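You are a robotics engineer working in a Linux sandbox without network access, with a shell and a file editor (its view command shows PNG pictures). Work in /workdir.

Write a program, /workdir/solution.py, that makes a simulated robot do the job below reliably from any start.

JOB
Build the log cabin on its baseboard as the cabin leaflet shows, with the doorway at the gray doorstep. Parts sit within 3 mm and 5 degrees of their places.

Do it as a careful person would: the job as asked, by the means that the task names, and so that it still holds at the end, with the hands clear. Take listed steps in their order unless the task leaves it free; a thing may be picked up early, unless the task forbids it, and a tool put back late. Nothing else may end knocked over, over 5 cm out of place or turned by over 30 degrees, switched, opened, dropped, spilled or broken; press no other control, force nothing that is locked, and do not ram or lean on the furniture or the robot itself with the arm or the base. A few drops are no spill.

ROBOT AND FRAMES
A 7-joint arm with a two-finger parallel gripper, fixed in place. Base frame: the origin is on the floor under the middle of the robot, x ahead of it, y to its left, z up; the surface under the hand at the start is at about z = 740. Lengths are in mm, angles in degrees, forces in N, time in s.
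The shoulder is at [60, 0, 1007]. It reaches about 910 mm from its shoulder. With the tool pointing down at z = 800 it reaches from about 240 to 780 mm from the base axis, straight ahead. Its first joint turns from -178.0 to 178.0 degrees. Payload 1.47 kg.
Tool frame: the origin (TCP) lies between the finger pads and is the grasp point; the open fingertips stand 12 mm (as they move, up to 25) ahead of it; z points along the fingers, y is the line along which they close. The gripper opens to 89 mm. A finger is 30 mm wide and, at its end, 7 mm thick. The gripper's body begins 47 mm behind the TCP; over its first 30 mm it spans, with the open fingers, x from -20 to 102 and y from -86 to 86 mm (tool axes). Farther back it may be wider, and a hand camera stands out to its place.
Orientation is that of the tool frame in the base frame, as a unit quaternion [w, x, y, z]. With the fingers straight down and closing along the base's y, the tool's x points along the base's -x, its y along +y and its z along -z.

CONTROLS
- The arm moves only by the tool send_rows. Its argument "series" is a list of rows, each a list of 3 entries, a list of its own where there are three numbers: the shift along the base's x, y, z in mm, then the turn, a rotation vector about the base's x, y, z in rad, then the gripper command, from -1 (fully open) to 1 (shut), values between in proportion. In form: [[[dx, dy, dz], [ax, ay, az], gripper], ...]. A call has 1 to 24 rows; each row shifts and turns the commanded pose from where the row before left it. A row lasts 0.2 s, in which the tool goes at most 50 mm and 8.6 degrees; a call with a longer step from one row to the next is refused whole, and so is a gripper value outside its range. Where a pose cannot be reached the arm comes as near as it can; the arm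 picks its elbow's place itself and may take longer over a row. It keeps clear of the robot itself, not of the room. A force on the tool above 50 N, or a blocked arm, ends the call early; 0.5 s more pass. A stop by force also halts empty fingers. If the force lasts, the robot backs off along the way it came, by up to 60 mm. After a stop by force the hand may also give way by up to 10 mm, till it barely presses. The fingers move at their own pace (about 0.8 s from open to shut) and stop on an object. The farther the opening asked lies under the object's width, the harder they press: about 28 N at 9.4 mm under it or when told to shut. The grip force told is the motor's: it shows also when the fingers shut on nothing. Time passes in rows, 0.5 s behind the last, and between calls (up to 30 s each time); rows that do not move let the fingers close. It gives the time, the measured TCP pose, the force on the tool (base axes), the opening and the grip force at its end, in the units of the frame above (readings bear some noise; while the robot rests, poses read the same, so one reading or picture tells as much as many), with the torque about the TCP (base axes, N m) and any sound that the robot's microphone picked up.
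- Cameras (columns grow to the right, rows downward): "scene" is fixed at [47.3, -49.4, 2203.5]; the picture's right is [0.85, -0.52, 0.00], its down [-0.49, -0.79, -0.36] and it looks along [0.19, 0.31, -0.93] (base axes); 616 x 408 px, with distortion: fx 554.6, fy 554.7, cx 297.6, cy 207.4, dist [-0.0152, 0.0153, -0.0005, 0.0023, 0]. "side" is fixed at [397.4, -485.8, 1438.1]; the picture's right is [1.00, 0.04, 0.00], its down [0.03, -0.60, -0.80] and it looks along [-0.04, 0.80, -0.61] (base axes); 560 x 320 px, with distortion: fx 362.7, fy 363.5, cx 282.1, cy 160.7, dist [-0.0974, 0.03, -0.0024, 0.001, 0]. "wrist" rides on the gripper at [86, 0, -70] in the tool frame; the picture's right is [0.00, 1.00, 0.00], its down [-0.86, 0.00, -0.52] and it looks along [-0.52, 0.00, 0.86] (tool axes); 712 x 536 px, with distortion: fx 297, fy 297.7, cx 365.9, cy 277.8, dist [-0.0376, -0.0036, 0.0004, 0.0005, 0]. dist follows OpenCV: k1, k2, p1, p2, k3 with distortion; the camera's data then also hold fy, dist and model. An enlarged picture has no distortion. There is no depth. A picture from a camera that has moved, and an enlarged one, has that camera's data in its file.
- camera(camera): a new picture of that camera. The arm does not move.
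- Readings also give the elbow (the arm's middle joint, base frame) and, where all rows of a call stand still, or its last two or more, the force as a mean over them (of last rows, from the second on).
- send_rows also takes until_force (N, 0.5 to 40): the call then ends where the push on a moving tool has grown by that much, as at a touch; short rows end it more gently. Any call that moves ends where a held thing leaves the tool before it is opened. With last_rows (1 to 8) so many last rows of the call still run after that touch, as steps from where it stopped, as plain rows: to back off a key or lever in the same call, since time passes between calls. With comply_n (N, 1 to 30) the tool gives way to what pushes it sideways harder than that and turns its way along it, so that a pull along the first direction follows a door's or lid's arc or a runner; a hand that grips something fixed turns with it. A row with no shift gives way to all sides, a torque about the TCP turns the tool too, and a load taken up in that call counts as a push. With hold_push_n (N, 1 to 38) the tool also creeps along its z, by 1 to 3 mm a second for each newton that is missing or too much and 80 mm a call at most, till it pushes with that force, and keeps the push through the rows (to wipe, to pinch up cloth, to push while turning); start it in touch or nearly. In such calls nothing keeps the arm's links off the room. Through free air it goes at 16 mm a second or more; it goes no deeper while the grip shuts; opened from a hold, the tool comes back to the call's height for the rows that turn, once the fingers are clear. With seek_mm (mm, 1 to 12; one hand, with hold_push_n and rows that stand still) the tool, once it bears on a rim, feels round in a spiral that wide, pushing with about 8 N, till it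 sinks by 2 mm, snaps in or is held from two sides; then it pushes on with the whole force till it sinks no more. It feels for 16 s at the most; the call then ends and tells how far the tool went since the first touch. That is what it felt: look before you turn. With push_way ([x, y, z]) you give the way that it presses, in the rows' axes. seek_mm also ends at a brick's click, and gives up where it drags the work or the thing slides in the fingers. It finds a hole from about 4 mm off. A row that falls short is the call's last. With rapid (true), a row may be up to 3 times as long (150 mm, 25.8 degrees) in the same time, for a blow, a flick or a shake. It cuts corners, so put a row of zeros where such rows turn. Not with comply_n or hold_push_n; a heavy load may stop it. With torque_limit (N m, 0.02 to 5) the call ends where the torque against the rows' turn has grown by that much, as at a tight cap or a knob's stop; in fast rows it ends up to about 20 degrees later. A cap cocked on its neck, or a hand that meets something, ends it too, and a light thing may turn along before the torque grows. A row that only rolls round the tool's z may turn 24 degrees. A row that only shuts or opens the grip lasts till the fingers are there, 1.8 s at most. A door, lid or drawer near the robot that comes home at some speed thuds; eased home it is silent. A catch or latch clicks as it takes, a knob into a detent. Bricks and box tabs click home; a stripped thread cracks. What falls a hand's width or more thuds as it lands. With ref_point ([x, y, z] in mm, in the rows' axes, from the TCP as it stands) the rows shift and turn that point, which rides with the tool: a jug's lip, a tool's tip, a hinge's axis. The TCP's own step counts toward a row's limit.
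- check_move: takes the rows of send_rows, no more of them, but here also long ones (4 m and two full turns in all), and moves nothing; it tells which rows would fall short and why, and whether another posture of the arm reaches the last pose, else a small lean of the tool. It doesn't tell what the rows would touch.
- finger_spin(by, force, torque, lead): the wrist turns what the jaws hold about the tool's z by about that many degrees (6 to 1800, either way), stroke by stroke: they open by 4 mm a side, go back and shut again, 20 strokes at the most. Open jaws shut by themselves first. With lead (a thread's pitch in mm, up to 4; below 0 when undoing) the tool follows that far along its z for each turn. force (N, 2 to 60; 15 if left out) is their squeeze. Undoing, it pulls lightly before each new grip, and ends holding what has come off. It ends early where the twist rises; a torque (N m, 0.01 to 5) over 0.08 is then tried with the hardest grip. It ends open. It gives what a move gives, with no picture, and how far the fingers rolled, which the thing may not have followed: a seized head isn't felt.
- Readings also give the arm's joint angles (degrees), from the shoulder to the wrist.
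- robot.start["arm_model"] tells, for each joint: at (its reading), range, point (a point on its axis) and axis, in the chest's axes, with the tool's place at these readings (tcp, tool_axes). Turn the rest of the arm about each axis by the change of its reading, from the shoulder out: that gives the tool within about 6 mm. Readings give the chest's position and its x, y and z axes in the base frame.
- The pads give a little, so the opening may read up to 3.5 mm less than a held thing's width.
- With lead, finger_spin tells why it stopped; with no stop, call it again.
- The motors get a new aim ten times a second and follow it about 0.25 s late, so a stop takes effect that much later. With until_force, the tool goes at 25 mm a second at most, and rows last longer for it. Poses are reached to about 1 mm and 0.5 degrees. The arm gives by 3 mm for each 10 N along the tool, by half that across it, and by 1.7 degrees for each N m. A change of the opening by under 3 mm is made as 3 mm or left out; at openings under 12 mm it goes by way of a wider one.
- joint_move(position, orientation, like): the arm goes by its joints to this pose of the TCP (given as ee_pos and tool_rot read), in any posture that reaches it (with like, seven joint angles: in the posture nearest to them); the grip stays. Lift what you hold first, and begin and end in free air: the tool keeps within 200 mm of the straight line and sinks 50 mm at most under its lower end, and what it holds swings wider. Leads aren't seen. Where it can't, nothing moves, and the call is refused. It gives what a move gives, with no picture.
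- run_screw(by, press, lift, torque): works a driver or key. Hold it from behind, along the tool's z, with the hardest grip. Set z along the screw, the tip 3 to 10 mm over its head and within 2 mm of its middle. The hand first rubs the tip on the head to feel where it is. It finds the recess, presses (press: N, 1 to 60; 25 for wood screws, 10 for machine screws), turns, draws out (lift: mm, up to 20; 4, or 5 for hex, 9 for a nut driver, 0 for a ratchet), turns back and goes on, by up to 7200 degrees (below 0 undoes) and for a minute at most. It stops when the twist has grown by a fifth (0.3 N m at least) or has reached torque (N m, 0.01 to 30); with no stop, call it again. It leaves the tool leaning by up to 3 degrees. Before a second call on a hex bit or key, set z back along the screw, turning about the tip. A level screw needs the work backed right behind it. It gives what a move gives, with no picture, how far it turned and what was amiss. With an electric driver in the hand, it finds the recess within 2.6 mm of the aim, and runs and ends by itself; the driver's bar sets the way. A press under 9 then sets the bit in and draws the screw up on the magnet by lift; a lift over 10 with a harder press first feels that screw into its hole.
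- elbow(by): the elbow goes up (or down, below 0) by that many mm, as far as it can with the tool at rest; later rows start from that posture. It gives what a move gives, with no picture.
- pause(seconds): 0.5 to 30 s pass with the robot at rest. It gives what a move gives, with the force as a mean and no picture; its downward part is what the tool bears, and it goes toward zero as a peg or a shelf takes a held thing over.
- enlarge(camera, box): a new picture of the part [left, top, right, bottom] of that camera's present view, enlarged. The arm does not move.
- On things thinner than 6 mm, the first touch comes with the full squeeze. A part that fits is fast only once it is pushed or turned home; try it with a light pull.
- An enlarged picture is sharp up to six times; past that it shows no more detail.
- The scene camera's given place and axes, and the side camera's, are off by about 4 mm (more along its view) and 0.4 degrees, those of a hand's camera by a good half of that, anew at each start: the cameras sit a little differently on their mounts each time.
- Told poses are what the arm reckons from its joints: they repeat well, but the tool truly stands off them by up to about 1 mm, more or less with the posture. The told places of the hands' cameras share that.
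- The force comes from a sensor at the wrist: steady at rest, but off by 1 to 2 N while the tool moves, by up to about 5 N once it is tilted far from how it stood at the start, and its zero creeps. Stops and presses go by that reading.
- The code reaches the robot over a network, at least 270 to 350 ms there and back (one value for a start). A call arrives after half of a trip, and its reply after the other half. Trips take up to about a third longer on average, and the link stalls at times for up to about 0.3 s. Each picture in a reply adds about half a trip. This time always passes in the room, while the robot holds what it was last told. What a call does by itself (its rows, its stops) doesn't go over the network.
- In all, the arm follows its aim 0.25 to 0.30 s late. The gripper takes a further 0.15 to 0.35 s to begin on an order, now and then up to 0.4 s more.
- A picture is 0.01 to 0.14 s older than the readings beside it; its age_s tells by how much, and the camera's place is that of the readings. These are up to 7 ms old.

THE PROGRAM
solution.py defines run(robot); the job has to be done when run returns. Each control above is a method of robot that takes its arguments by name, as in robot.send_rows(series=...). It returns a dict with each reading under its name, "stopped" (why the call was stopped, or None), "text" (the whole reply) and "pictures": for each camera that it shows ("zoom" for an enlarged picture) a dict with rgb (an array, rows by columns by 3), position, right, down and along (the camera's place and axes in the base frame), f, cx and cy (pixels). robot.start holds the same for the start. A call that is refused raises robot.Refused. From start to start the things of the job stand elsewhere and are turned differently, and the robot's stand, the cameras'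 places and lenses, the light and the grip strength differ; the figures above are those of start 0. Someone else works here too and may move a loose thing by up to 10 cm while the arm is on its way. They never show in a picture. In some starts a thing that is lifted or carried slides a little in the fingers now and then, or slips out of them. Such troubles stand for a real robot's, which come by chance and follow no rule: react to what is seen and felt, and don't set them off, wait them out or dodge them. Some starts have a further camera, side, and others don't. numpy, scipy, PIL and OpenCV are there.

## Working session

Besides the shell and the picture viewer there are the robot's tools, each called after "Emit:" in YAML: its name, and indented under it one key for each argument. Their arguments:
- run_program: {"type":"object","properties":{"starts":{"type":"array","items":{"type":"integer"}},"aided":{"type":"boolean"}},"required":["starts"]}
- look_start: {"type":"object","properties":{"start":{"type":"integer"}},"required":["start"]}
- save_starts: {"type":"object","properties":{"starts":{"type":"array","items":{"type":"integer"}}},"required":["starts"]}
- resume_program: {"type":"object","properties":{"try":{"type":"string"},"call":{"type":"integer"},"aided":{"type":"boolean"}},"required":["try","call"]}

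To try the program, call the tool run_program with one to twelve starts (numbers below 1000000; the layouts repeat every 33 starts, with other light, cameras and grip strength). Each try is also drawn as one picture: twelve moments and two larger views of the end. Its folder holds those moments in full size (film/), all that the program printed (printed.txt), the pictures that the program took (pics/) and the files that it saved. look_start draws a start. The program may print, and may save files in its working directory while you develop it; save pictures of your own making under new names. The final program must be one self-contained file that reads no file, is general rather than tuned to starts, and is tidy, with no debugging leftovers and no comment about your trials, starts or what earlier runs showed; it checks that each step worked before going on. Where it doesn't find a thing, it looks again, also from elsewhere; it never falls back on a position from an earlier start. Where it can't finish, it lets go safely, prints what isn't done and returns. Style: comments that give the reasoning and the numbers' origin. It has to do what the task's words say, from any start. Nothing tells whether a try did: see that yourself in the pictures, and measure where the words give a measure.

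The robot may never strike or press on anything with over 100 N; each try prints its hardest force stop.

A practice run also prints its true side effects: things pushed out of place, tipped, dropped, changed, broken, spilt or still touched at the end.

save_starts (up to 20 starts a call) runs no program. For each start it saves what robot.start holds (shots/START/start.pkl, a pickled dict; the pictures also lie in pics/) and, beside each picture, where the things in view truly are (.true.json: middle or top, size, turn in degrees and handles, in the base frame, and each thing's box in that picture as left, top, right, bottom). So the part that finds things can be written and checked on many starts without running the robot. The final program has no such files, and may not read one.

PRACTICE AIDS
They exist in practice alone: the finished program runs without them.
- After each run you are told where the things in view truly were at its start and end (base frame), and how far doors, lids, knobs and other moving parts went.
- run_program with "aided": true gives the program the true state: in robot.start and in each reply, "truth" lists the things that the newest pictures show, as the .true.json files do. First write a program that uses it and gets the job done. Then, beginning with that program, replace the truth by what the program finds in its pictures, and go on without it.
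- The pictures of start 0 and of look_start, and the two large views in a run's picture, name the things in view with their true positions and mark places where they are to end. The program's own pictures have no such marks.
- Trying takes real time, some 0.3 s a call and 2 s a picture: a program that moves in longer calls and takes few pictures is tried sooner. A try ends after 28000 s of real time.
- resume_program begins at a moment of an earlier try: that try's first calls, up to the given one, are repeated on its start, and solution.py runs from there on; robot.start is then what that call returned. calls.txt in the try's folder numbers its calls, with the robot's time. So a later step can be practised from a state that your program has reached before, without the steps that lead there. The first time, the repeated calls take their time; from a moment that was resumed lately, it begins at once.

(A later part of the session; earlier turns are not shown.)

```bash
cd /workdir; cat dev/70_build.py
```

```text
# ---------------------------------------------------------------- handling the parts

def surroundings(body, spare):
    low, high = body.shape.low - spare, body.shape.high + spare
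    return carry(body.T, box(low[0], high[0], low[1], high[1], low[2], high[2]))


class Handler(Scout):
    """Picks parts up, sets them down and pushes them."""

    def __init__(self, robot):
        super().__init__(robot)
        self.width = 0.0           # the opening with which the held part was taken
        self.used = []             # where parts were set down since the last one went to its seat

    def pick(self, grip, skew=3.0):
        """Takes a part up. It may be `skew` mm wider between the pads than when it lies square."""
        body, arm = grip.body, self.arm
        arm.grip(grip.opening)
        self.travel(grip.T @ shift(z=-HOVER))
        self.world.misses.append(grip.T)           # till the part is seen to come along
        # A last look, as someone may have moved the part while the arm was on its way.
        seen = body.T
        view = self.shot(surroundings(body, 30))
        dark = np.median(view.sample(view.project(body.points[None])[0]).max(2)) < 25
        fit_along(body, [view], SLIDING, self.world.cabin + self.world.loose, shift(*body.middle))
        if dark and body.match < 0.45:
            body.T = seen                          # the hand's own shadow hides it
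        elif body.match < 0.15 or abs(body.points - carry(seen, body.shape.points)).max() > 5:
            body.T = seen
            raise Trouble(f"the {body.name} isn't where it was seen")
        T = grip.T
        self.go(T @ shift(z=-28))
        self.go(T, step=4.0, until_force=5)
        arm.grip(0.0)
        if not 0.45 * grip.width < arm.opening < grip.opening - 3.5:
            raise Trouble(f"the fingers shut to {arm.opening:.0f} mm on the {body.name}")
        self.world.loose.remove(body)
        self.held, self.hold, self.width, body.aloft = body, grip.hold, arm.opening, True
        # The usual clearance allows for a log to slide down the pads. A gable reaches 38 mm up
        # between them, and can slide 25 mm farther without falling out.
        self.droop = 25.0 if body.kind == "gable" and body.upright else 0.0
        # The part may be caught under another, so the first of the way is felt.
        self.go(T @ shift(z=-8), step=4.0, until_force=8)
        self.go(T @ shift(z=-HOVER), step=15.0)
        self.check_hold()
        self.world.misses.pop()
        # The pads give, so that the opening may read up to 3.5 mm less than the width.
        if not -4.2 < self.width - grip.width < skew:
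            raise Trouble(f"the {body.name} has turned between the pads")

    def check_hold(self):
        if self.arm.opening < self.width - 4:
            raise Trouble(f"the {self.held.name} slipped out")

    def let_go(self, spare=8.0):
        """Opens the fingers a little. The part counts as loose where the hand had it."""
        body, self.held = self.held, None
        body.T, body.aloft = self.arm.pose @ self.hold, False
        self.world.loose.append(body)
        self.arm.grip(min(FULL_OPEN, self.width + spare + 1))
        return body

    def withdraw(self):
        """Draws the fingers straight back; over the back slope the arm's reach cuts that short."""
        ways = [self.arm.aim @ shift(z=-back) for back in (HOVER, 40, 30, 22)]
        self.go(self.arm.aim @ shift(z=-8), step=8.0)
        self.go(next((T for T in ways if strain(T) < 0.97), ways[-1]))

    def put(self, spots):
        """Sets the held part down on the first of the spots that suits the hand; gives its pose.

        A spot that has just been used has led nowhere, and is passed over. If none is left, it
        will do, and the fingers may touch down before the part, which then sinks the last bit.
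        """
        world, hand = self.world, hand_points(round(self.width + 11))
        demands = (3, 0.8, self.used), (12, 0.95, ())
        for pose, lift, ease, used in ((pose, *demand) for demand in demands
                                       for pose in spots(world, self.held)):
            T = pose @ inv(self.hold)
            way = [shift(z=lift) @ T @ shift(z=-back) for back in (0, 20, HOVER)]
            if all(math.dist(pose[:3, 3], spot) > 25 for spot in used) and all(
                    strain(P) < ease and world.clearance(carry(P, hand), (), 2) > 1.3 for P in way):
                break
        else:
            raise Trouble(f"there is no room to set the {self.held.name} down")
        self.used.append(pose[:3, 3])
        self.travel(shift(z=30 + self.droop) @ T)
        self.check_hold()
        # A part that has slid in the fingers may land early.
        if not self.arm.move(shift(z=8) @ T, step=4.0, until_force=4):
            self.arm.move(shift(z=-6) @ T, step=1.5, until_force=4)
        self.check_hold()
        self.let_go(10.0)
        self.arm.settle()
        self.withdraw()
        return pose

    def shove(self, start, *way):
        """Pushes with the shut fingers from a tool pose through further ones."""
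        self.arm.grip(0.0)
        self.travel(start @ shift(z=-HOVER))
        self.go(start @ shift(z=-25))
        self.go(start, step=4.0, until_force=5)
        self.arm.move(*way, step=2.5, until_force=6)
        self.go(shift(*10 * unit((start - way[-1])[:3, 3])) @ self.arm.aim, step=4.0)
        self.withdraw()

    def drag(self, start, end):
        """Presses lightly on a part with the shut fingers, whose pads take it along."""
        self.arm.grip(0.0)
        self.travel(start @ shift(z=-HOVER))
        self.go(start @ shift(z=-15))
        if self.arm.move(shift(z=-9) @ start, step=1.5, until_force=3):
            self.arm.move(shift(*(end - start)[:3, 3]) @ self.arm.aim, step=2.5, hold_push_n=5)
        self.arm.move(self.arm.aim @ shift(z=-15), step=8.0)
        self.arm.settle(1.0)                       # holding the push has shifted the commanded pose
        self.withdraw()

    def free_hand(self):
        """Backs off after a step has failed, and sets down what the hand still holds."""
        arm = self.arm
        arm.settle()
        if self.held and arm.opening < self.width - 4:
            self.held = None
        if not self.held and arm.asked == 0 and arm.opening > 4:
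            arm.grip(min(FULL_OPEN, arm.opening + 9))
        self.droop = 40.0                          # the part may have slid or swivelled unseen
        for _ in range(3):
            if self.room(arm.pose, enough=20.0) < 20:
                arm.move(arm.aim @ shift(z=-30), step=5.0, until_force=15)
        if self.world.cabin_lost:
            self.world.relocate(self.survey(self.world.table))
        if self.held:
            self.put(free_spots)


# ---------------------------------------------------------------- building

def share_of_tolerance(off):
    """A misfit as a share of the 3 mm and 5 degrees that the job allows."""
    return max(np.linalg.norm(off[:3]) / 3.0, np.linalg.norm(off[3:]) / 5.0)


class Builder(Handler):
    """Sets the parts into the cabin, one seat after the other."""

    def __init__(self, robot):
        super().__init__(robot)
        self.checked = True        # whether the cabin was looked at since it may have been jogged
        self.settings = collections.Counter()      # how often a part was let go in each seat

    def find_cabin(self, views, trust=1.0):
        """Measures where the cabin stands. Its height is known by touch.

        Only the baseboard is fitted, as walls that have drifted would draw the fit along.
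        """
        world, before = self.world, self.world.base.T
        fit([world.base], views, [3, 3, 0.01, 0.01, 0.01, 0.7],
            world.placed + world.loose + [self.held] * bool(self.held), (4, 2, 1.2))
        seen, world.base.T = world.base.T, before
        if world.cabin_lost:
            raise Trouble("the baseboard isn't where it was seen")
        moved = np.linalg.norm((seen - before)[:3, 3]) > 2.5       # more than a picture can err
        world.move_cabin(seen if moved else blend(before, seen, trust))

    def line_up(self, pose):
        """Measures the held part and the cabin in one picture; gives the tool's pose for seating.

        For that a part is held beside its wall, and a slat past the roof's end, so that it
        stands out against other colours.
        """
        world, body = self.world, self.held
        place = world.base.T @ pose
        T = place @ inv(self.hold)
        axis, gap, away = (0, 32, T[:3, 0]) if body.kind == "slat" else (
            1, 38, (place - world.base.T)[:3, 3])
        aside = gap * unit(place[:3, axis] * [1, 1, 0]) * np.sign(place[:3, axis] @ away)
        self.travel(eased(shift(*aside + 70 * UP) @ T))
        self.check_hold()
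        view = self.shot(carry(self.arm.aim, box(-20, 130, -85, 85, 80, 80)))
        self.check_hold()
        body.T = view.tool @ self.hold
        # One slanting view errs by some 0.5 mm, nearly as much as the arm, so it counts in part.
        self.find_cabin([view], 0.6)
        # The pads leave the part free only to slide and swivel between them.
        give, pads = 0.3 if body.kind == "slat" else 1.0, view.tool @ shift(z=15)
        before = body.T
        fit_along(body, [view], [5, 0.5, give, 0.2, 1.5 * give, 0.3], world.cabin, pads)
        self.hold = inv(view.tool) @ body.T
        # A part that sits as it was taken shows half of its outline or more. One picture can't well
        # tell a large slide from a swivel; a new grip settles that.
        if body.match < 0.45 or abs(twist(inv(pads) @ body.T @ inv(before) @ pads)).max() > 3:
            raise Trouble(f"the {body.name} has slid in the fingers")
        # The blur round a part's end makes it seem 0.4 mm farther ahead than it is.
        return world.base.T @ pose @ inv(self.hold) @ shift(x=0.4)

    def set_in(self, seat, pose):
        """Lowers the held part into its seat, and lets go once it has sunk all the way."""
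        # The notches have 0.7 mm of play, which adds up from course to course. The first try aims
        # halfway to where the notches below were seen, and later ones by that play to each side.
        drift = self.world.drift_under(seat)
        for share, along, across in ((0.5, 0, 0), (1, 0, 0), (1, 0.7, 0), (1, -0.7, 0),
                                     (1, 0, 0.7), (1, 0, -0.7)):
            aim = shift(*share * drift) @ pose @ shift(along, across)
            T = self.line_up(aim)
            up = (self.world.base.T @ pose)[:3, 2] * np.sign(pose[2, 2])
            self.go(shift(*(APPROACH + self.droop) * up) @ T, step=25.0)
            if self.arm.move(shift(*13 * up) @ T, step=5.0, until_force=6):
                raise Trouble(f"something is in the way of the {seat.name}")
            # A slat isn't pressed down, which would twist it out of the fingers.
            depth = 0 if seat.kind == "slat" else 4
            touched = self.arm.move(shift(*-depth * up) @ T, step=1.2, until_force=4)
            self.check_hold()
            # A log whose notch has missed stays 4.9 mm high, or half that on its round shoulder.
            if (self.arm.pose - T)[:3, 3] @ up < 2.0 and (touched or not depth):
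                if depth:
                    self.draw_to(T[:3, 3] + self.world.base.T[:3, :3] @ (pose - aim)[:3, 3])
                self.settings[seat] += 1
                self.used.clear()
                body = self.let_go()
                self.withdraw()
                return body
            self.go(shift(*26 * up) @ T, step=10.0)
        raise Trouble(f"the {seat.name} doesn't go in")

    def draw_to(self, point):
        """Draws a part that has sunk in sideways to its true place; the wall below follows."""
        way = (point - self.arm.pose[:3, 3]) * [1, 1, 0]
        if np.linalg.norm(way) > 0.5:
            self.go(shift(*way) @ self.arm.aim, step=2.0)

    def misfit(self, body, seat):
        """Looks at a part in the cabin; gives how far it is off its seat, along its own axes."""
        world = self.world
        views = self.look_across(body)
        self.find_cabin(views)
        place = min((world.base.T @ seat.T @ twin for twin in TWINS[seat.kind]),
                    key=lambda T: np.linalg.norm(T - body.T))
        body.T = place
        if seat.kind == "slat":
            fit_along(body, views, [3, 3, 3, 3, 2, 2], world.cabin, None)
        else:
            fit([body], views, [3, 3, 3, 0.3, 2, 2], world.cabin, (5, 2.5, 1.2))
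        if body.match < 0.4:
            raise Trouble(f"the {seat.name} isn't to be seen in its seat")
        return twist(inv(place) @ body.T)

    def accept(self, body, seat, strict=False):
        """Counts the part as built in if it is seen in its seat, after a nudge if need be."""
        world = self.world
        off = self.misfit(body, seat)
        for past in (0, 1, 2):
            ways = list(nudges(world, body, seat, past))
            if not ways or share_of_tolerance(off * [0, 1, 1, 1, 1, 1]) > 1.5:
                break
            for way in ways:
                self.shove(*way)
            off = self.misfit(body, seat)
        body.error = share_of_tolerance(off)
        # The measurement is good to about 0.5 mm, so a strict look keeps that in hand. A slat that
        # lies flat against its stop would gain nothing by being set anew.
        if body.error > (1.5 if seat.kind == "slat" else 0.83 if strict else 1.0):
            return False
        world.loose.remove(body)
        world.placed.append(body)
        body.seat = seat
        if seat.kind != "slat":
            body.drift = (inv(world.base.T) @ body.T - seat.T)[:3, 3] * [1, 1, 0]
            body.T = world.base.T @ seat.T
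        return True

    def check_cabin(self):
        """Looks again at the parts that may have been jogged. Those amiss count as loose again."""
        for body in self.world.topmost:
            self.accept(self.world.unseat(body), body.seat)
        self.checked = True

    def prepare(self, body):
        """Does the next thing that is needed before a part can be taken for its seat."""
        world, tight = self.world, self.world.tightened()
        grip = any_grip(world, body) or any_grip(tight, body)
        way = None if grip else freeing(tight, body)
        if not (grip or way):
            other = hindrance(tight, body)
            if other:
                return self.prepare(world.unseat(other))
            way = freeing(tight, body, anyhow=True)
        if way:
            (self.drag if way[0] else self.shove)(*way[1:])
        elif not grip:
            raise Trouble(f"the {body.name} can't be gripped")
        elif body.upright:
            self.pick(grip)
            self.put(free_spots)
        else:
            self.pick(grip)
            pose = self.put(ledge_spots)
            if body.kind == "gable":
                self.shove(*righting(pose))

    def advance(self):
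        """Fills the next seat, or does one thing that is needed first."""
        world = self.world
        # Whatever lies loose by the cabin or on other parts is in the way, and goes first.
        strays = world.strays if world.vacant else []
        if not (strays or self.checked):
            return self.check_cabin()
        seat = world.vacant[0]
        parts = strays or [body for body in world.loose if body.kind == seat.kind]
        if not parts:
            raise Trouble(f"no {NAMES[seat.kind]} is to be seen")
        body = self.examine(min(parts, key=lambda part: (
            not world.raised(part), not part.upright, radius(part.middle))))
        if body.kind != seat.kind or len(strays) > 1:
            return self.prepare(body)
        strict = self.settings[seat] < 2
        if strays and is_near(world, body, seat) and self.accept(body, seat, strict):
            return None
        for grip in grips(world, body, for_seating=True) if body.upright else ():
            pose = seating(world, seat, grip) if is_free(world, grip) else None
            if pose is not None:
                self.pick(grip, skew=0.8)
                self.checked &= len(world.vacant) > 1      # the whole roof gets a last look
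                return self.accept(self.set_in(seat, pose), seat, strict)
        return self.prepare(body)

    def recover(self, again):
        """Frees the hand after a trouble, and makes the map good if there is reason to doubt it."""
        self.free_hand()
        if self.world.missing:
            self.checked = False                   # a part may have fallen on the cabin
        if self.world.missing or self.world.surplus or again:
            self.take_stock()

    def build(self):
        """Works through the seats, with a bounded number of tries for each."""
        rounds, troubles = collections.Counter(), collections.Counter()
        shaken = False
        while self.undone or not self.checked:
            stage = len(self.undone)
            rounds[stage] += 1
            if rounds[stage] > 30 or troubles[stage] > 9:
                return
            try:
                if not self.mapped:
                    self.map_table()
                elif shaken:
                    self.recover(troubles[stage] > 1)
                shaken = False
                self.advance()
            except (Trouble, self.robot.Refused, ValueError, cv2.error) as trouble:
                # The last two come from fits to pictures that show next to nothing.
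                print(f"With {stage} parts to go: {trouble}.")
                troubles[stage] += 1
                shaken = True

    @property
    def undone(self):
        return self.world.vacant if self.mapped else SEATS

    def retire(self):
        """Leaves the hand empty and high over the table."""
        arm = self.arm
        with contextlib.suppress(Trouble, self.robot.Refused):
            if self.held:
                self.free_hand()
        if self.held:
            # No free spot was to be had, so the part goes down where the hand is.
            arm.move(shift(z=TABLE_Z - arm.aim[2, 3]) @ arm.aim, step=5.0, until_force=4)
            self.let_go()
        arm.move(eased(shift(z=max(0.0, HIGH - arm.aim[2, 3])) @ arm.aim))


def run(robot):
    builder = Builder(robot)
    try:
        builder.build()
    finally:
        builder.retire()
    faults = [f"the {seat.name} isn't in" for seat in builder.undone]
    if builder.mapped:
        faults += [f"the {body.seat.name} is off its place" for body in builder.world.placed
                   if body.error > 1]
    if not (faults or builder.checked):
        faults = ["the roof didn't get its last look"]
    print("Not done: " + "; ".join(faults) + "." if faults else
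          "The cabin is built; each part was seen in its seat.")
```

```bash
cd /workdir; cat dev/35_world.py
```

```text
# ---------------------------------------------------------------- the table and what lies on it

TABLE = np.array([1280.0, 596.0])  # its sides, measured in the pictures
TABLE_Z = 740.0                    # as the task tells it; a touch makes it exact later
LEAFLET_LEAN = 30.0                # the leaflets lean back by 33 degrees or more
WOOD = ("log", "gable")
CELL = 4.0                         # of the lattice in which fallen parts are sought
SLIDING = [4, 4, 0.01, 0.01, 0.01, 3]      # the slack of a thing that only slides on the ground


def disc(cells):
    return cv2.getStructuringElement(cv2.MORPH_ELLIPSE, (int(cells) | 1,) * 2)


def blobs(mask, least):
    """The connected parts of a mask that have at least so many cells, largest first."""
    count, labels, stats, _ = cv2.connectedComponentsWithStats(mask.astype(np.uint8))
    order = sorted(range(1, count), key=lambda k: -stats[k, cv2.CC_STAT_AREA])
    return [labels == k for k in order if stats[k, cv2.CC_STAT_AREA] >= least]


class Grid:
    """A level raster of points around the origin of T, on which pictures are laid flat."""

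    def __init__(self, T, half_x, half_y, cell):
        x, y = np.meshgrid(np.arange(-half_x, half_x, cell), np.arange(-half_y, half_y, cell))
        self.T, self.cell = T, cell
        self.points = carry(T, np.stack([x, y, 0 * x], -1))

    def share(self, views, paints, hiding=(), spread=0.2):
        """How much each cell looks like one of the paints: a mean of the views, NaN if unseen."""
        total, count = np.zeros((2,) + self.points.shape[:2])
        for view in views:
            pixels = view.project(self.points)[0]
            seen = view.sees(self.points) & (view.sample(pixels, view.covered(hiding)) == 0)
            rgb = view.sample(pixels)[seen]
            tints = tint(rgb) - view.cast
            total[seen] += np.max([likeness(paint, tints, spread) for paint in paints], axis=0)
            count[seen] += 1
        return total / np.where(count > 0, count, np.nan)

    def footprint(self, bodies, spare=0.0):
        mask = np.zeros(self.points.shape[:2], np.uint8)
        back = inv(self.T)
        for body in bodies:
            cells = (carry(back, body.points) - carry(back, self.points[0, 0]))[:, :2] / self.cell
            cv2.fillConvexPoly(mask, cv2.convexHull(cells.round().astype(np.int32)), 1)
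        return cv2.dilate(mask, disc(2 * spare / self.cell)) > 0

    def rectangles(self, inside, around, sides, yaws):
        """Scores and frames, best first, of rectangles with one map in and another round them."""
        inner = (sides / self.cell).round().astype(int)
        outer, size = inner + 8, inside.shape[::-1]
        best, best_yaw = np.zeros((2,) + inside.shape)
        for yaw in yaws:
            M = cv2.getRotationMatrix2D(np.array(size) / 2, yaw, 1)
            sums = [cv2.boxFilter(cv2.warpAffine(image, M, size), -1, tuple(window),
                                  normalize=False, borderType=cv2.BORDER_CONSTANT)
                    for image, window in ((inside, inner), (around, outer), (around, inner))]
            score = sums[0] / inner.prod() + (sums[1] - sums[2]) / (outer.prod() - inner.prod())
            score = cv2.warpAffine(score, M, size, flags=cv2.WARP_INVERSE_MAP)
            best, best_yaw = np.maximum(best, score), np.where(score > best, yaw, best_yaw)
        while True:
            cell = np.unravel_index(best.argmax(), best.shape)
            yaw = heading(self.T[:3, 0]) + best_yaw[cell]
            yield best[cell], shift(*self.points[cell]) @ turn(z=yaw)
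            best[np.linalg.norm(self.points - self.points[cell], axis=2) < min(sides) - 10] = 0


def find_table(views):
    """The table's frame (x to the right, y away from the robot), or None."""
    grid = Grid(shift(z=TABLE_Z), 1400, 1400, 6.0)
    blue = (grid.share(views, ["table"], spread=0.14) > 0.8).astype(np.uint8)
    patches = blobs(cv2.morphologyEx(blue, cv2.MORPH_OPEN, disc(5)), 250)
    if not patches:
        return None
    cells = grid.points[np.any(patches, axis=0)]
    # The leaflets hide much of the back. The front edge is where most blue cells line up foremost.
    yaws = bearing(cells.mean(0)) + np.arange(-60, 60, 0.25)
    depths = np.array([cells @ level(yaw) for yaw in yaws])
    depths -= np.percentile(depths, 0.1, axis=1, keepdims=True)
    T = turn(z=yaws[np.clip(15 - depths, 0, 10).sum(1).argmax()] - 90)
    low, high = np.percentile(carry(inv(T), cells), [0.1, 99.9], axis=0)
    if (high - low)[0] < 0.7 * TABLE[0] or (high - low)[1] > 1.2 * TABLE[1]:
        return None
    return T @ shift((low[0] + high[0]) / 2, low[1] - 3 + TABLE[1] / 2, TABLE_Z)


def base_guesses(views, table):
    """The two poses of the baseboard that fit the best green rectangle."""
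    grid = Grid(table @ shift(z=BASE_H), *TABLE / 2, 3.0)
    green = np.nan_to_num(grid.share(views, ["base"]))
    slab = SHAPES["base"].corners[0]
    _, T = next(grid.rectangles(green, -green, np.ptp(slab, axis=0)[:2], np.arange(0.0, 180, 2)))
    return [T @ turn(z=yaw) @ shift(y=-slab[:, 1].mean()) for yaw in (0, 180)]


def find_base(views, table):
    tries = [Body("base", T) for T in base_guesses(views, table)]
    for body in tries:
        fit([body], views, [6, 6, 4, 0.1, 0.1, 3], reach=(8, 4, 2))
    best = max(tries, key=lambda body: body.match)
    return best if best.match > 0.4 else None


def lying_poses(kind, step):
    """The ways in which a part can rest, with x along it, on ground at z = 0 or by a step in it."""
    if kind == "slat":
        return [shift(z=SLAT_H / 2), shift(z=SLAT_H / 2 + RAIL_H)]
    if kind == "gable":
        # It stands, lies flat, or leans on something.
        return [shift(z=LOG_H / 2)] + [shift(y=-side * 4, z=z) @ turn(x=-side * tilt) for side in
                                       (-1, 1) for z, tilt in ((GABLE_W / 2, 90), (18, 60))]
    poses = [shift(z=LOG_H / 2), shift(z=LOG_W / 2) @ turn(x=90)]
    poses += [shift(z=LOG_H / 2) @ turn(x=roll) for roll in (-45, 45) if step]
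    return poses + [turn(z=180) @ T for T in poses] if kind == "door" else poses


def best_bars(share, cell, kinds):
    """For each kind, the score, cell and angle of the bar that fits best into a map."""
    size = int(np.hypot(*share.shape)) + 2
    found = {kind: (-1.0,) for kind in kinds}
    for angle in np.arange(0.0, 180.0, 3.0):
        M = cv2.getRotationMatrix2D((share.shape[1] / 2, share.shape[0] / 2), angle, 1)
        M[:, 2] += (size - np.array(share.shape[::-1])) / 2
        turned = cv2.warpAffine(share.astype(np.float32), M, (size, size))

        def mean(length, width, along=0.0, across=0.0):
            window = int(length / cell) | 1, int(width / cell) | 1
            blurred = cv2.blur(turned, window, borderType=cv2.BORDER_CONSTANT)
            return np.roll(blurred, (round(across / cell), round(along / cell)), (0, 1))

        for kind in kinds:
            length, width = (SHAPES[kind].high - SHAPES[kind].low)[:2]
            # The bar is full, also near both its ends, and the paint stops at its ends and sides.
            inside = np.minimum(*(mean(14, width - 4, s * (length / 2 - 9)) for s in (-1, 1)))
            beyond = np.maximum(*(mean(6, width - 4, s * (length / 2 + 8)) for s in (-1, 1)))
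            beside = sum(mean(length, 4, 0, s * (width / 2 + 7)) for s in (-1, 1))
            score = 0.6 * mean(length - 4, width - 2) + 0.4 * inside - 0.35 * beyond - 0.15 * beside
            spot = np.unravel_index(score.argmax(), score.shape)
            if score[spot] > found[kind][0]:
                found[kind] = score[spot], cv2.invertAffineTransform(M) @ [*spot[::-1], 1], angle
    return found


def likely_poses(cells, votes, shape):
    """Poses in which a part covers the most votes: of many random tries, the best ones breed.

    Pictures from above leave a tall heap of votes over and under a part, into which it would
    also fit on end. So each of its axes gets its turn as the most upright one.
    """
    seeds = np.flatnonzero(votes >= 2)
    random = np.random.default_rng(0)
    inner = random.choice(shape.core, 120)
    weights = votes.flat[seeds] ** 3
    for axis in range(3) if len(seeds) >= 20 else ():
        turns = Rotation.from_quat(random.normal(size=(12000, 4)))
        turns = turns[abs(turns.as_matrix()[:, 2]).argmax(1) == axis]
        turns = Rotation.concatenate([turns] * 3)
        places = (cells.reshape(-1, 3)[random.choice(seeds, len(turns), p=weights / weights.sum())]
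                  - turns.apply(random.choice(inner, len(turns))))
        for spread in 8 * 0.85 ** np.arange(14):
            points = places[:, None] + inner @ turns.as_matrix().transpose(0, 2, 1)
            index = np.moveaxis((points - cells[0, 0, 0]) / CELL, -1, 0)
            order = np.argsort(-map_coordinates(votes, index, order=1, cval=-3).mean(1))
            best = frame(turns[order[0]].as_matrix(), places[order[0]])
            parents = order[:150].repeat(20)
            noise = random.normal(0, spread, (len(parents), 6)) * [2, 0.6, 0.6, 1.5, 0.8, 0.8]
            places = places[parents] + turns[parents].apply(noise[:, :3])
            turns = turns[parents] * Rotation.from_rotvec(noise[:, 3:], degrees=True)
        yield best


class World:
    """What is known of the things on the table."""

    def __init__(self, views, table, base):
        self.table, self.base = table.copy(), base
        self.table[2, 3] = base.T[2, 3] - BASE_H
        self.placed, self.loose, self.rails = [], [], []
        self.misses = []                       # tool poses at which a grip has failed
        self.grid = Grid(self.table @ shift(z=4), *TABLE / 2 - 12, 3.0)
        self.boards = self._find_boards(views, self.grid)
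        self.lumps = self._find_lumps(views, self.grid)

    def _find_boards(self, views, grid):
        """A board is a pale rectangle of known size with the table's blue round it."""
        pale = np.nan_to_num(grid.share(views, ("board", "slat") + WOOD, spread=0.15))
        blue = np.nan_to_num(grid.share(views, ["table"]))
        pale[grid.footprint([self.base])] = -1
        boards = []
        sides = np.ptp(SHAPES["board"].points, axis=0)[:2]
        for score, T in grid.rectangles(pale - blue, blue, sides, np.arange(-20.0, 20.1, 2.0)):
            if score < 0.8:
                return boards
            boards.append(Body("board", shift(z=-4) @ T))
            fit(boards[-1:], views, SLIDING, [self.base], reach=(8, 4, 2))

    def _find_lumps(self, views, grid):
        """Whatever else hides the table: the leaflets and the cloth. They get a leaflet's slope."""
        other = (grid.share(views, ["table"], spread=0.14) < 0.15) & (grid.share(views, WOOD) < 0.4)
        other = (other & ~grid.footprint(self.boards + [self.base], 12)).astype(np.uint8)
        # Shadows are thin and go; the brown prints on a leaflet are holes and get filled.
        other = cv2.morphologyEx(other, cv2.MORPH_OPEN, disc(3))
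        for patch in blobs(other, 3000 / grid.cell ** 2):
            outlines = cv2.findContours(patch.astype(np.uint8), cv2.RETR_EXTERNAL,
                                        cv2.CHAIN_APPROX_SIMPLE)[0]
            cv2.drawContours(other, outlines, -1, 1, cv2.FILLED)
        other = cv2.morphologyEx(other, cv2.MORPH_CLOSE, disc(5))
        other = cv2.dilate(cv2.morphologyEx(other, cv2.MORPH_OPEN, disc(7)), disc(3))
        lumps = []
        for patch in blobs(other, 3000 / grid.cell ** 2):
            cells = carry(inv(self.table), grid.points[patch])[:, :2].astype(np.float32)
            rim = cv2.approxPolyDP(cv2.convexHull(cells), 4.0, True)[:, 0]
            if len(rim) > 2:
                corners = [(x, y + z * math.tan(math.radians(LEAFLET_LEAN)), z)
                           for x, y in rim for z in (0, 300)]
                lumps.append(Body("lump", self.table, Shape([("table", corners)])))
        return lumps

    @property
    def cabin(self):
        return [self.base] + self.placed

    @property
    def obstacles(self):
        return self.cabin + self.loose + self.lumps + self.rails

    @property
    def vacant(self):
        return [seat for seat in SEATS if all(body.seat is not seat for body in self.placed)]

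    @property
    def wanted(self):
        return collections.Counter(seat.kind for seat in self.vacant)

    @property
    def missing(self):
        return self.wanted - collections.Counter(body.kind for body in self.loose)

    @property
    def surplus(self):
        return collections.Counter(body.kind for body in self.loose) - self.wanted

    @property
    def cabin_lost(self):
        return self.base.match < 0.25

    @property
    def topmost(self):
        """The built-in parts that no other holds down."""
        return [body for body in self.placed if body.kind == "slat"
                or all(other.T[2, 3] < body.T[2, 3] + 1 for other in self.touching(body))]

    def touching(self, body):
        points = carry(body.T, body.shape.at)
        return [other for other in self.placed if other.distance(points).min() < 1]

    def drift_under(self, seat):
        """How far the parts that cross under a seat were seen to be off their own seats."""
        drifts = [body.drift for body in self.touching(Body(seat.kind, self.base.T @ seat.T))
                  if abs(seat.T[:3, 0] @ body.seat.T[:3, 0]) < 0.5]
        return np.mean(drifts or [np.zeros(3)], axis=0)

    def move_cabin(self, T):
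        """Puts the baseboard at T, with all that is built on it."""
        change = T @ inv(self.base.T)
        for body in self.cabin:
            body.T = change @ body.T

    def infer_rails(self):
        """The rails look like the board under them, but the slats on them tell their place."""
        for body in self.loose:
            ground = self.ground(body.middle[None])[0]
            if body.kind == "slat" and abs(body.low[2] - ground - RAIL_H) < 1:
                self.rails.append(Body("rails", shift(*body.middle[:2], ground)
                                       @ turn(z=heading(body.T[:3, 1]))))

    def tightened(self):
        """The same with the lumps 15 mm farther back, which uses up what they have to spare."""
        world = copy.copy(self)
        world.lumps = [Body("lump", lump.T @ shift(y=15), lump.shape) for lump in self.lumps]
        return world

    def unseat(self, body):
        self.placed.remove(body)
        self.loose.append(body)
        return body

    def on_base(self, body):
        slab = self.base.shape.corners[0]
        local = carry(inv(self.base.T), body.middle)[:2]
        return ((local > slab.min(0)[:2]) & (local < slab.max(0)[:2])).all()

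    def behind_cabin(self, point):
        x, y, _ = carry(inv(self.base.T), point)
        return abs(x) < self.base.shape.high[0] and 0 < y < 220

    @property
    def strays(self):
        """The loose parts on the baseboard, and needed ones behind it, which walls would hem in."""
        return [body for body in self.loose if self.on_base(body)
                or self.behind_cabin(body.middle) and body.kind not in self.surplus]

    def raised(self, body):
        """Does the part lie on others? A board's edge or a rail lifts it by 9 mm at most."""
        under = body.middle[2] - abs(body.resting[:3, 2]) @ body.size / 2
        return under > self.ground(body.middle[None])[0] + 11

    def inset(self, points):
        """How far the points stay within the table's edges."""
        return (TABLE / 2 - abs(carry(inv(self.table), points)[..., :2])).min()

    def ground(self, points):
        """The height of the table, a board or the baseboard under each point."""
        heights = np.full(len(points), self.table[2, 3])
        for body in self.boards + [self.base]:
            slab = body.shape.corners[0]
            local = carry(inv(body.T), points)[:, :2]
            over = ((local > slab.min(0)[:2]) & (local < slab.max(0)[:2])).all(1)
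            heights[over] = body.T[2, 3] + slab[:, 2].max()
        return heights

    def clearance(self, points, skip=(), enough=15.0):
        """The least distance of the points from the table and all that is on it, up to `enough`."""
        low, high = points.min(0), points.max(0)
        least = min(enough, low[2] - self.table[2, 3])
        bodies = [body for body in self.boards + self.obstacles if body not in skip]
        lows, highs = np.array([(body.low, body.high) for body in bodies]).transpose(1, 0, 2)
        for k in np.flatnonzero(((low < highs + least) & (high > lows - least)).all(1)):
            if least < 0:
                break
            near = ((points > lows[k] - least) & (points < highs[k] + least)).all(1)
            least = bodies[k].distance(points[near]).min(initial=least)
        return least

    def has_room(self, points, gap, but):
        """Are the points that far from all but the ground and that one part?"""
        return all(body.distance(points).min() > gap for body in self.obstacles
                   if body is not but and body.distance(points[:1])[0] < 250)

    def room_round(self, body):
        """How far the part's points are, on average, from the things that could hinder a grip."""
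        points = carry(body.T, body.shape.at[::8])
        others = [other for other in self.obstacles if other is not body]
        return np.min([other.distance(points) for other in others], axis=0).clip(0, 60).mean()

    def discover(self, views, middle=None):
        """Adds the unknown parts that the views show, on the whole table or around a point."""
        # The pictures agree best at the height of the parts' tops.
        grid = Grid(self.table @ shift(z=16), *TABLE / 2 + 30, 2.0) if middle is None else \
            Grid(shift(*middle[:2], self.table[2, 3] + 16), 220, 220, 2.0)
        # Paint that runs out of the pictures could be taken for a shorter part.
        seen = np.any([view.sees(grid.points) for view in views], axis=0).astype(np.uint8)
        rim = cv2.erode(seen, disc(5), borderValue=0) == 0
        new = []
        for paints in (("slat",), WOOD):
            kinds = [kind for kind in self.wanted if SHAPES[kind].paints[0] in paints]
            share = np.nan_to_num(grid.share(views, paints, self.placed + self.loose))
            share[grid.footprint(self.loose + self.placed, 3) | self._off_limits(grid)] = 0
            done = np.zeros(share.shape, bool)
            while kinds:
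                patches = blobs((share > 0.45) & ~done, 450 / grid.cell ** 2)
                if not patches:
                    break
                whole = not rim[patches[0]].any()
                body = whole and self._explain(views, grid, share, patches[0], kinds)
                if body and self.admit(body):
                    new.append(body)
                    share[grid.footprint([body], 4)] = 0
                else:
                    done |= patches[0]
        return [body for body in new if body in self.loose]

    def admit(self, body):
        """Adds the part, unless it lies inside one that shows more of its outline."""
        # Two logs that run right through each other share 4000 cubic mm.
        inside = [other for other in self.loose + self.placed
                  if other.near(body, 0) and body.overlap(other) > 2000]
        if any(other in self.placed or other.match * other.size[0] > body.match * body.size[0]
               for other in inside):
            return False
        self.loose = [other for other in self.loose if other not in inside] + [body]
        return True

    def _off_limits(self, grid):
        """Cells with prints or sills, which have the parts' colours."""
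        flat = grid.points.copy()
        flat[..., 2] = self.table[2, 3] + 20
        local = carry(inv(self.base.T), flat)
        sills = (abs(local[..., 0]) < 100) & (abs(abs(local[..., 1]) - BAY_Y) < 12)
        away = (abs(carry(inv(self.table), flat)[..., :2]) > TABLE / 2 + [-18, 60]).any(-1)
        return np.any([sills, away] + [lump.distance(flat) < 0 for lump in self.lumps], axis=0)

    def _explain(self, views, grid, share, patch, kinds):
        """The part that best explains a patch of paint, or None."""
        rows, columns = np.nonzero(patch)
        top, left = max(rows.min() - 10, 0), max(columns.min() - 10, 0)
        near = share * (cv2.dilate(patch.astype(np.uint8), disc(12 / grid.cell)) > 0)
        bars = best_bars(near[top:rows.max() + 10, left:columns.max() + 10], grid.cell, kinds)
        good = max(0.25, max(bar[0] for bar in bars.values()) - 0.15)
        tries = []
        for kind, (score, cell, angle) in bars.items():
            if score < good:
                continue
            middle = grid.points[0, 0] + grid.T[:3, :2] @ (grid.cell * (cell + [left, top]))
            bar = shift(*middle[:2]) @ turn(z=heading(grid.T[:3, 0]) + angle)
            half = SHAPES[kind].high[0] - 5
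            ends = self.ground(carry(bar, [[-half, 0, 0], [0, 0, 0], [half, 0, 0]]))
            if ends[1] < ends.max():                           # it leans over a board's edge
                bar = bar @ shift(z=ends[::2].mean()) @ turn(
                    y=math.degrees((ends[0] - ends[2]) / (2 * half)))
            else:
                bar = bar @ shift(z=ends[1])
            close = [view for view in views if view.sees(bar[:3, 3], 20)]
            step = np.ptp(self.ground(carry(bar, [[0, -16, 0], [0, 16, 0]]))) > 0
            for pose in lying_poses(kind, step):
                body = Body(kind, bar @ pose)
                flat = self.refit(body, close, reach=(8, 4, 2))
                # A short part, tilted, also fits a piece of a long one, but leaves paint over.
                covers = grid.footprint([body], 3)[patch].mean()
                tries.append((body.match + 0.3 * score + 0.4 * covers + 0.08 * flat, body))
        best = max(tries, key=lambda item: item[0], default=(0, None))[1]
        return best if best and best.match > 0.4 else None

    def refit(self, body, views, reach=(4, 2, 1.5)):
        """Fits a part's pose. Tells whether it lies flat on the ground, and if so puts it there."""
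        roll = {"gable": 15, "slat": 3}.get(body.kind, 0.3)   # a log's roll hardly shows
        others = self.cabin + self.loose
        fit([body], views, [5, 5, 5, roll, 6, 6], others, reach)
        lying = body.T @ body.resting
        under = self.ground(body.middle[None])[0]
        points = carry(body.laid_on(under), body.shape.points)
        if lying[2, 2] < 0.99 or abs(lying[2, 0]) > 0.06 or self.ground(points).max() > under:
            return False
        for height in (under, under + RAIL_H) if body.kind == "slat" else (under,):
            if abs(body.laid_on(height) - body.T)[2, 3] < 4:
                body.T, free = body.laid_on(height), body.match
                fit([body], views, SLIDING, others, reach[-2:], shift(*body.middle))
                # The arm's errors can put the height off by 2 mm, so the free fit counts too.
                body.match = max(body.match, (body.match + free) / 2)
                return True
        return False

    def revise(self, views, middle):
        """Checks the parts that the views show in full, and adds new ones around a point."""
        for board in self.boards:
            fit([board], views, [3, 3, 0.01, 0.01, 0.01, 0.5], self.cabin + self.loose, (8, 4, 1.5))
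        for body in list(self.loose):
            showing = [view for view in views if view.sees(body.points).all()]
            if len(showing) > 1:
                self.refit(body, showing)
                if body.match < 0.4:
                    self.loose.remove(body)
        return self.discover(views, middle)

    def relocate(self, views):
        """Finds the cabin anew, wherever it has been moved, in pictures of the whole table."""
        tries = []
        for T in [self.base.T] + base_guesses(views, self.table):
            self.move_cabin(T)
            fit(self.cabin, views, SLIDING, reach=(8, 4, 2))
            tries.append((self.base.match, self.base.T))
        # The old place wins a tie, as a roof may hide the doorstep that tells front from back.
        self.base.match, T = max(tries, key=lambda item: item[0] + 0.1 * (item is tries[0]))
        self.move_cabin(T)

    def start_afresh(self, views):
        """Finds the cabin, the boards and the loose parts anew."""
        self.relocate(views)
        self.boards = max(self._find_boards(views, self.grid), self.boards, key=len)
        self.loose = []
        self.discover(views)

    def search(self, views, kind):
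        """Adds a part that lies in any pose, as one that has fallen on the cabin or on others."""
        cells, votes = self._votes(views, SHAPES[kind].paints[0])
        tries = [Body(kind, self.table @ T) for T in likely_poses(cells, votes, SHAPES[kind])]
        for body in tries:
            close = [view for view in views if view.sees(body.middle, 20)]
            fit([body], close, [8, 8, 8, 12, 8, 8], self.cabin + self.loose, (8, 4, 2))
        for body in sorted(tries, key=lambda body: -body.match)[:2]:
            if self.confirm(body, [view for view in views if view.sees(body.middle, 20)]):
                return

    def confirm(self, body, views):
        """Fits a fallen part, whose roll or ends may have been mistaken; adds it if it shows."""
        along, across = body.T[:3, 0], unit(np.cross(UP, body.T[:3, 0]))
        weight = body.shape.weight
        unrolled = frame(np.c_[along, across, np.cross(along, across)], carry(body.T, weight))
        starts = [unrolled @ turn(z=flip) @ turn(x=roll) @ shift(*-weight)
                  for roll in range(0, 360 if body.kind == "gable" else 180, 30)
                  for flip in ((0, 180) if body.kind == "door" else (0,))]
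        others, tries = self.cabin + self.loose, []
        for body.T in [body.T] + starts:
            fit([body], views, [6, 6, 6, 10, 5, 5], others, (8, 4, 2))
            # A pose is unlikely if it runs into the cabin or, by more than a fit errs, the ground.
            core = carry(body.T, body.shape.core)
            shared = 8.0 * (core[:, 2] < self.ground(core) - 2.5).sum() + sum(
                body.overlap(other) for other in self.cabin if other.near(body, 0))
            # A wrong roll can fit three of the four long edges in two pictures, but leaves paint
            # over. Where the pictures hardly tell, a part is likeliest to be upright, as it fell.
            tries.append((body.match - 2 * body.spill - 1e-4 * shared + 0.05 * body.T[2, 2] ** 2,
                          body.T))
        body.T = max(tries, key=lambda item: item[0])[1]
        fit_along(body, views, [5, 5, 5, 5, 5, 5], others, None)
        self.refit(body, views)
        return body.match > 0.35 and self.admit(body)

    def _votes(self, views, paint):
        """Cells over the table, in its frame, and how much the pictures speak for a part in each.

        A picture votes for a cell where it shows the paint and no known thing explains that, and
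        against it where it shows something else and no known thing may be hiding the cell.
        """
        cells = np.stack(np.meshgrid(np.arange(-TABLE[0] / 2, TABLE[0] / 2, CELL),
                                     np.arange(-TABLE[1] / 2 - 40, TABLE[1] / 4, CELL),
                                     np.arange(-CELL / 2, 170, CELL), indexing="ij"), -1)
        points = carry(self.table, cells.reshape(-1, 3))
        votes = np.zeros(len(points))
        known = self.cabin + self.loose
        for view in views:
            rgb = cv2.GaussianBlur(view.rgb, (0, 0), 1.0)
            tints = tint(rgb) - view.cast
            like = likeness(paint, tints) > 0.35
            unsure = like | (rgb.max(2) < 40) | (view.covered(known, 1.5, WOOD + ("slat",)) > 0)
            # The two woods can be told apart only in good light.
            alike = [other for other in WOOD if paint in WOOD and other != paint]
            distinct = (rgb.max(2) > 60) & np.all([likeness(o, tints) < 0.2 for o in alike], axis=0)
            fresh = like & (view.covered(known, 2.5, [paint]) == 0) & (
                distinct | (view.covered(known, 2.5, alike) == 0))
            seen = view.sees(points)
            column, row = view.project(points[seen])[0].round().astype(int).T
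            votes[seen] += np.where(fresh, 1.0, np.where(unsure, 0.0, -1.5))[row, column]
        hopeful = np.flatnonzero(votes > -1)
        for body in self.boards + self.obstacles:
            votes[hopeful[body.distance(points[hopeful]) < -1]] = -3
        votes[points[:, 2] < self.table[2, 3]] = -3
        return cells, votes.clip(-3).reshape(cells.shape[:3])
```

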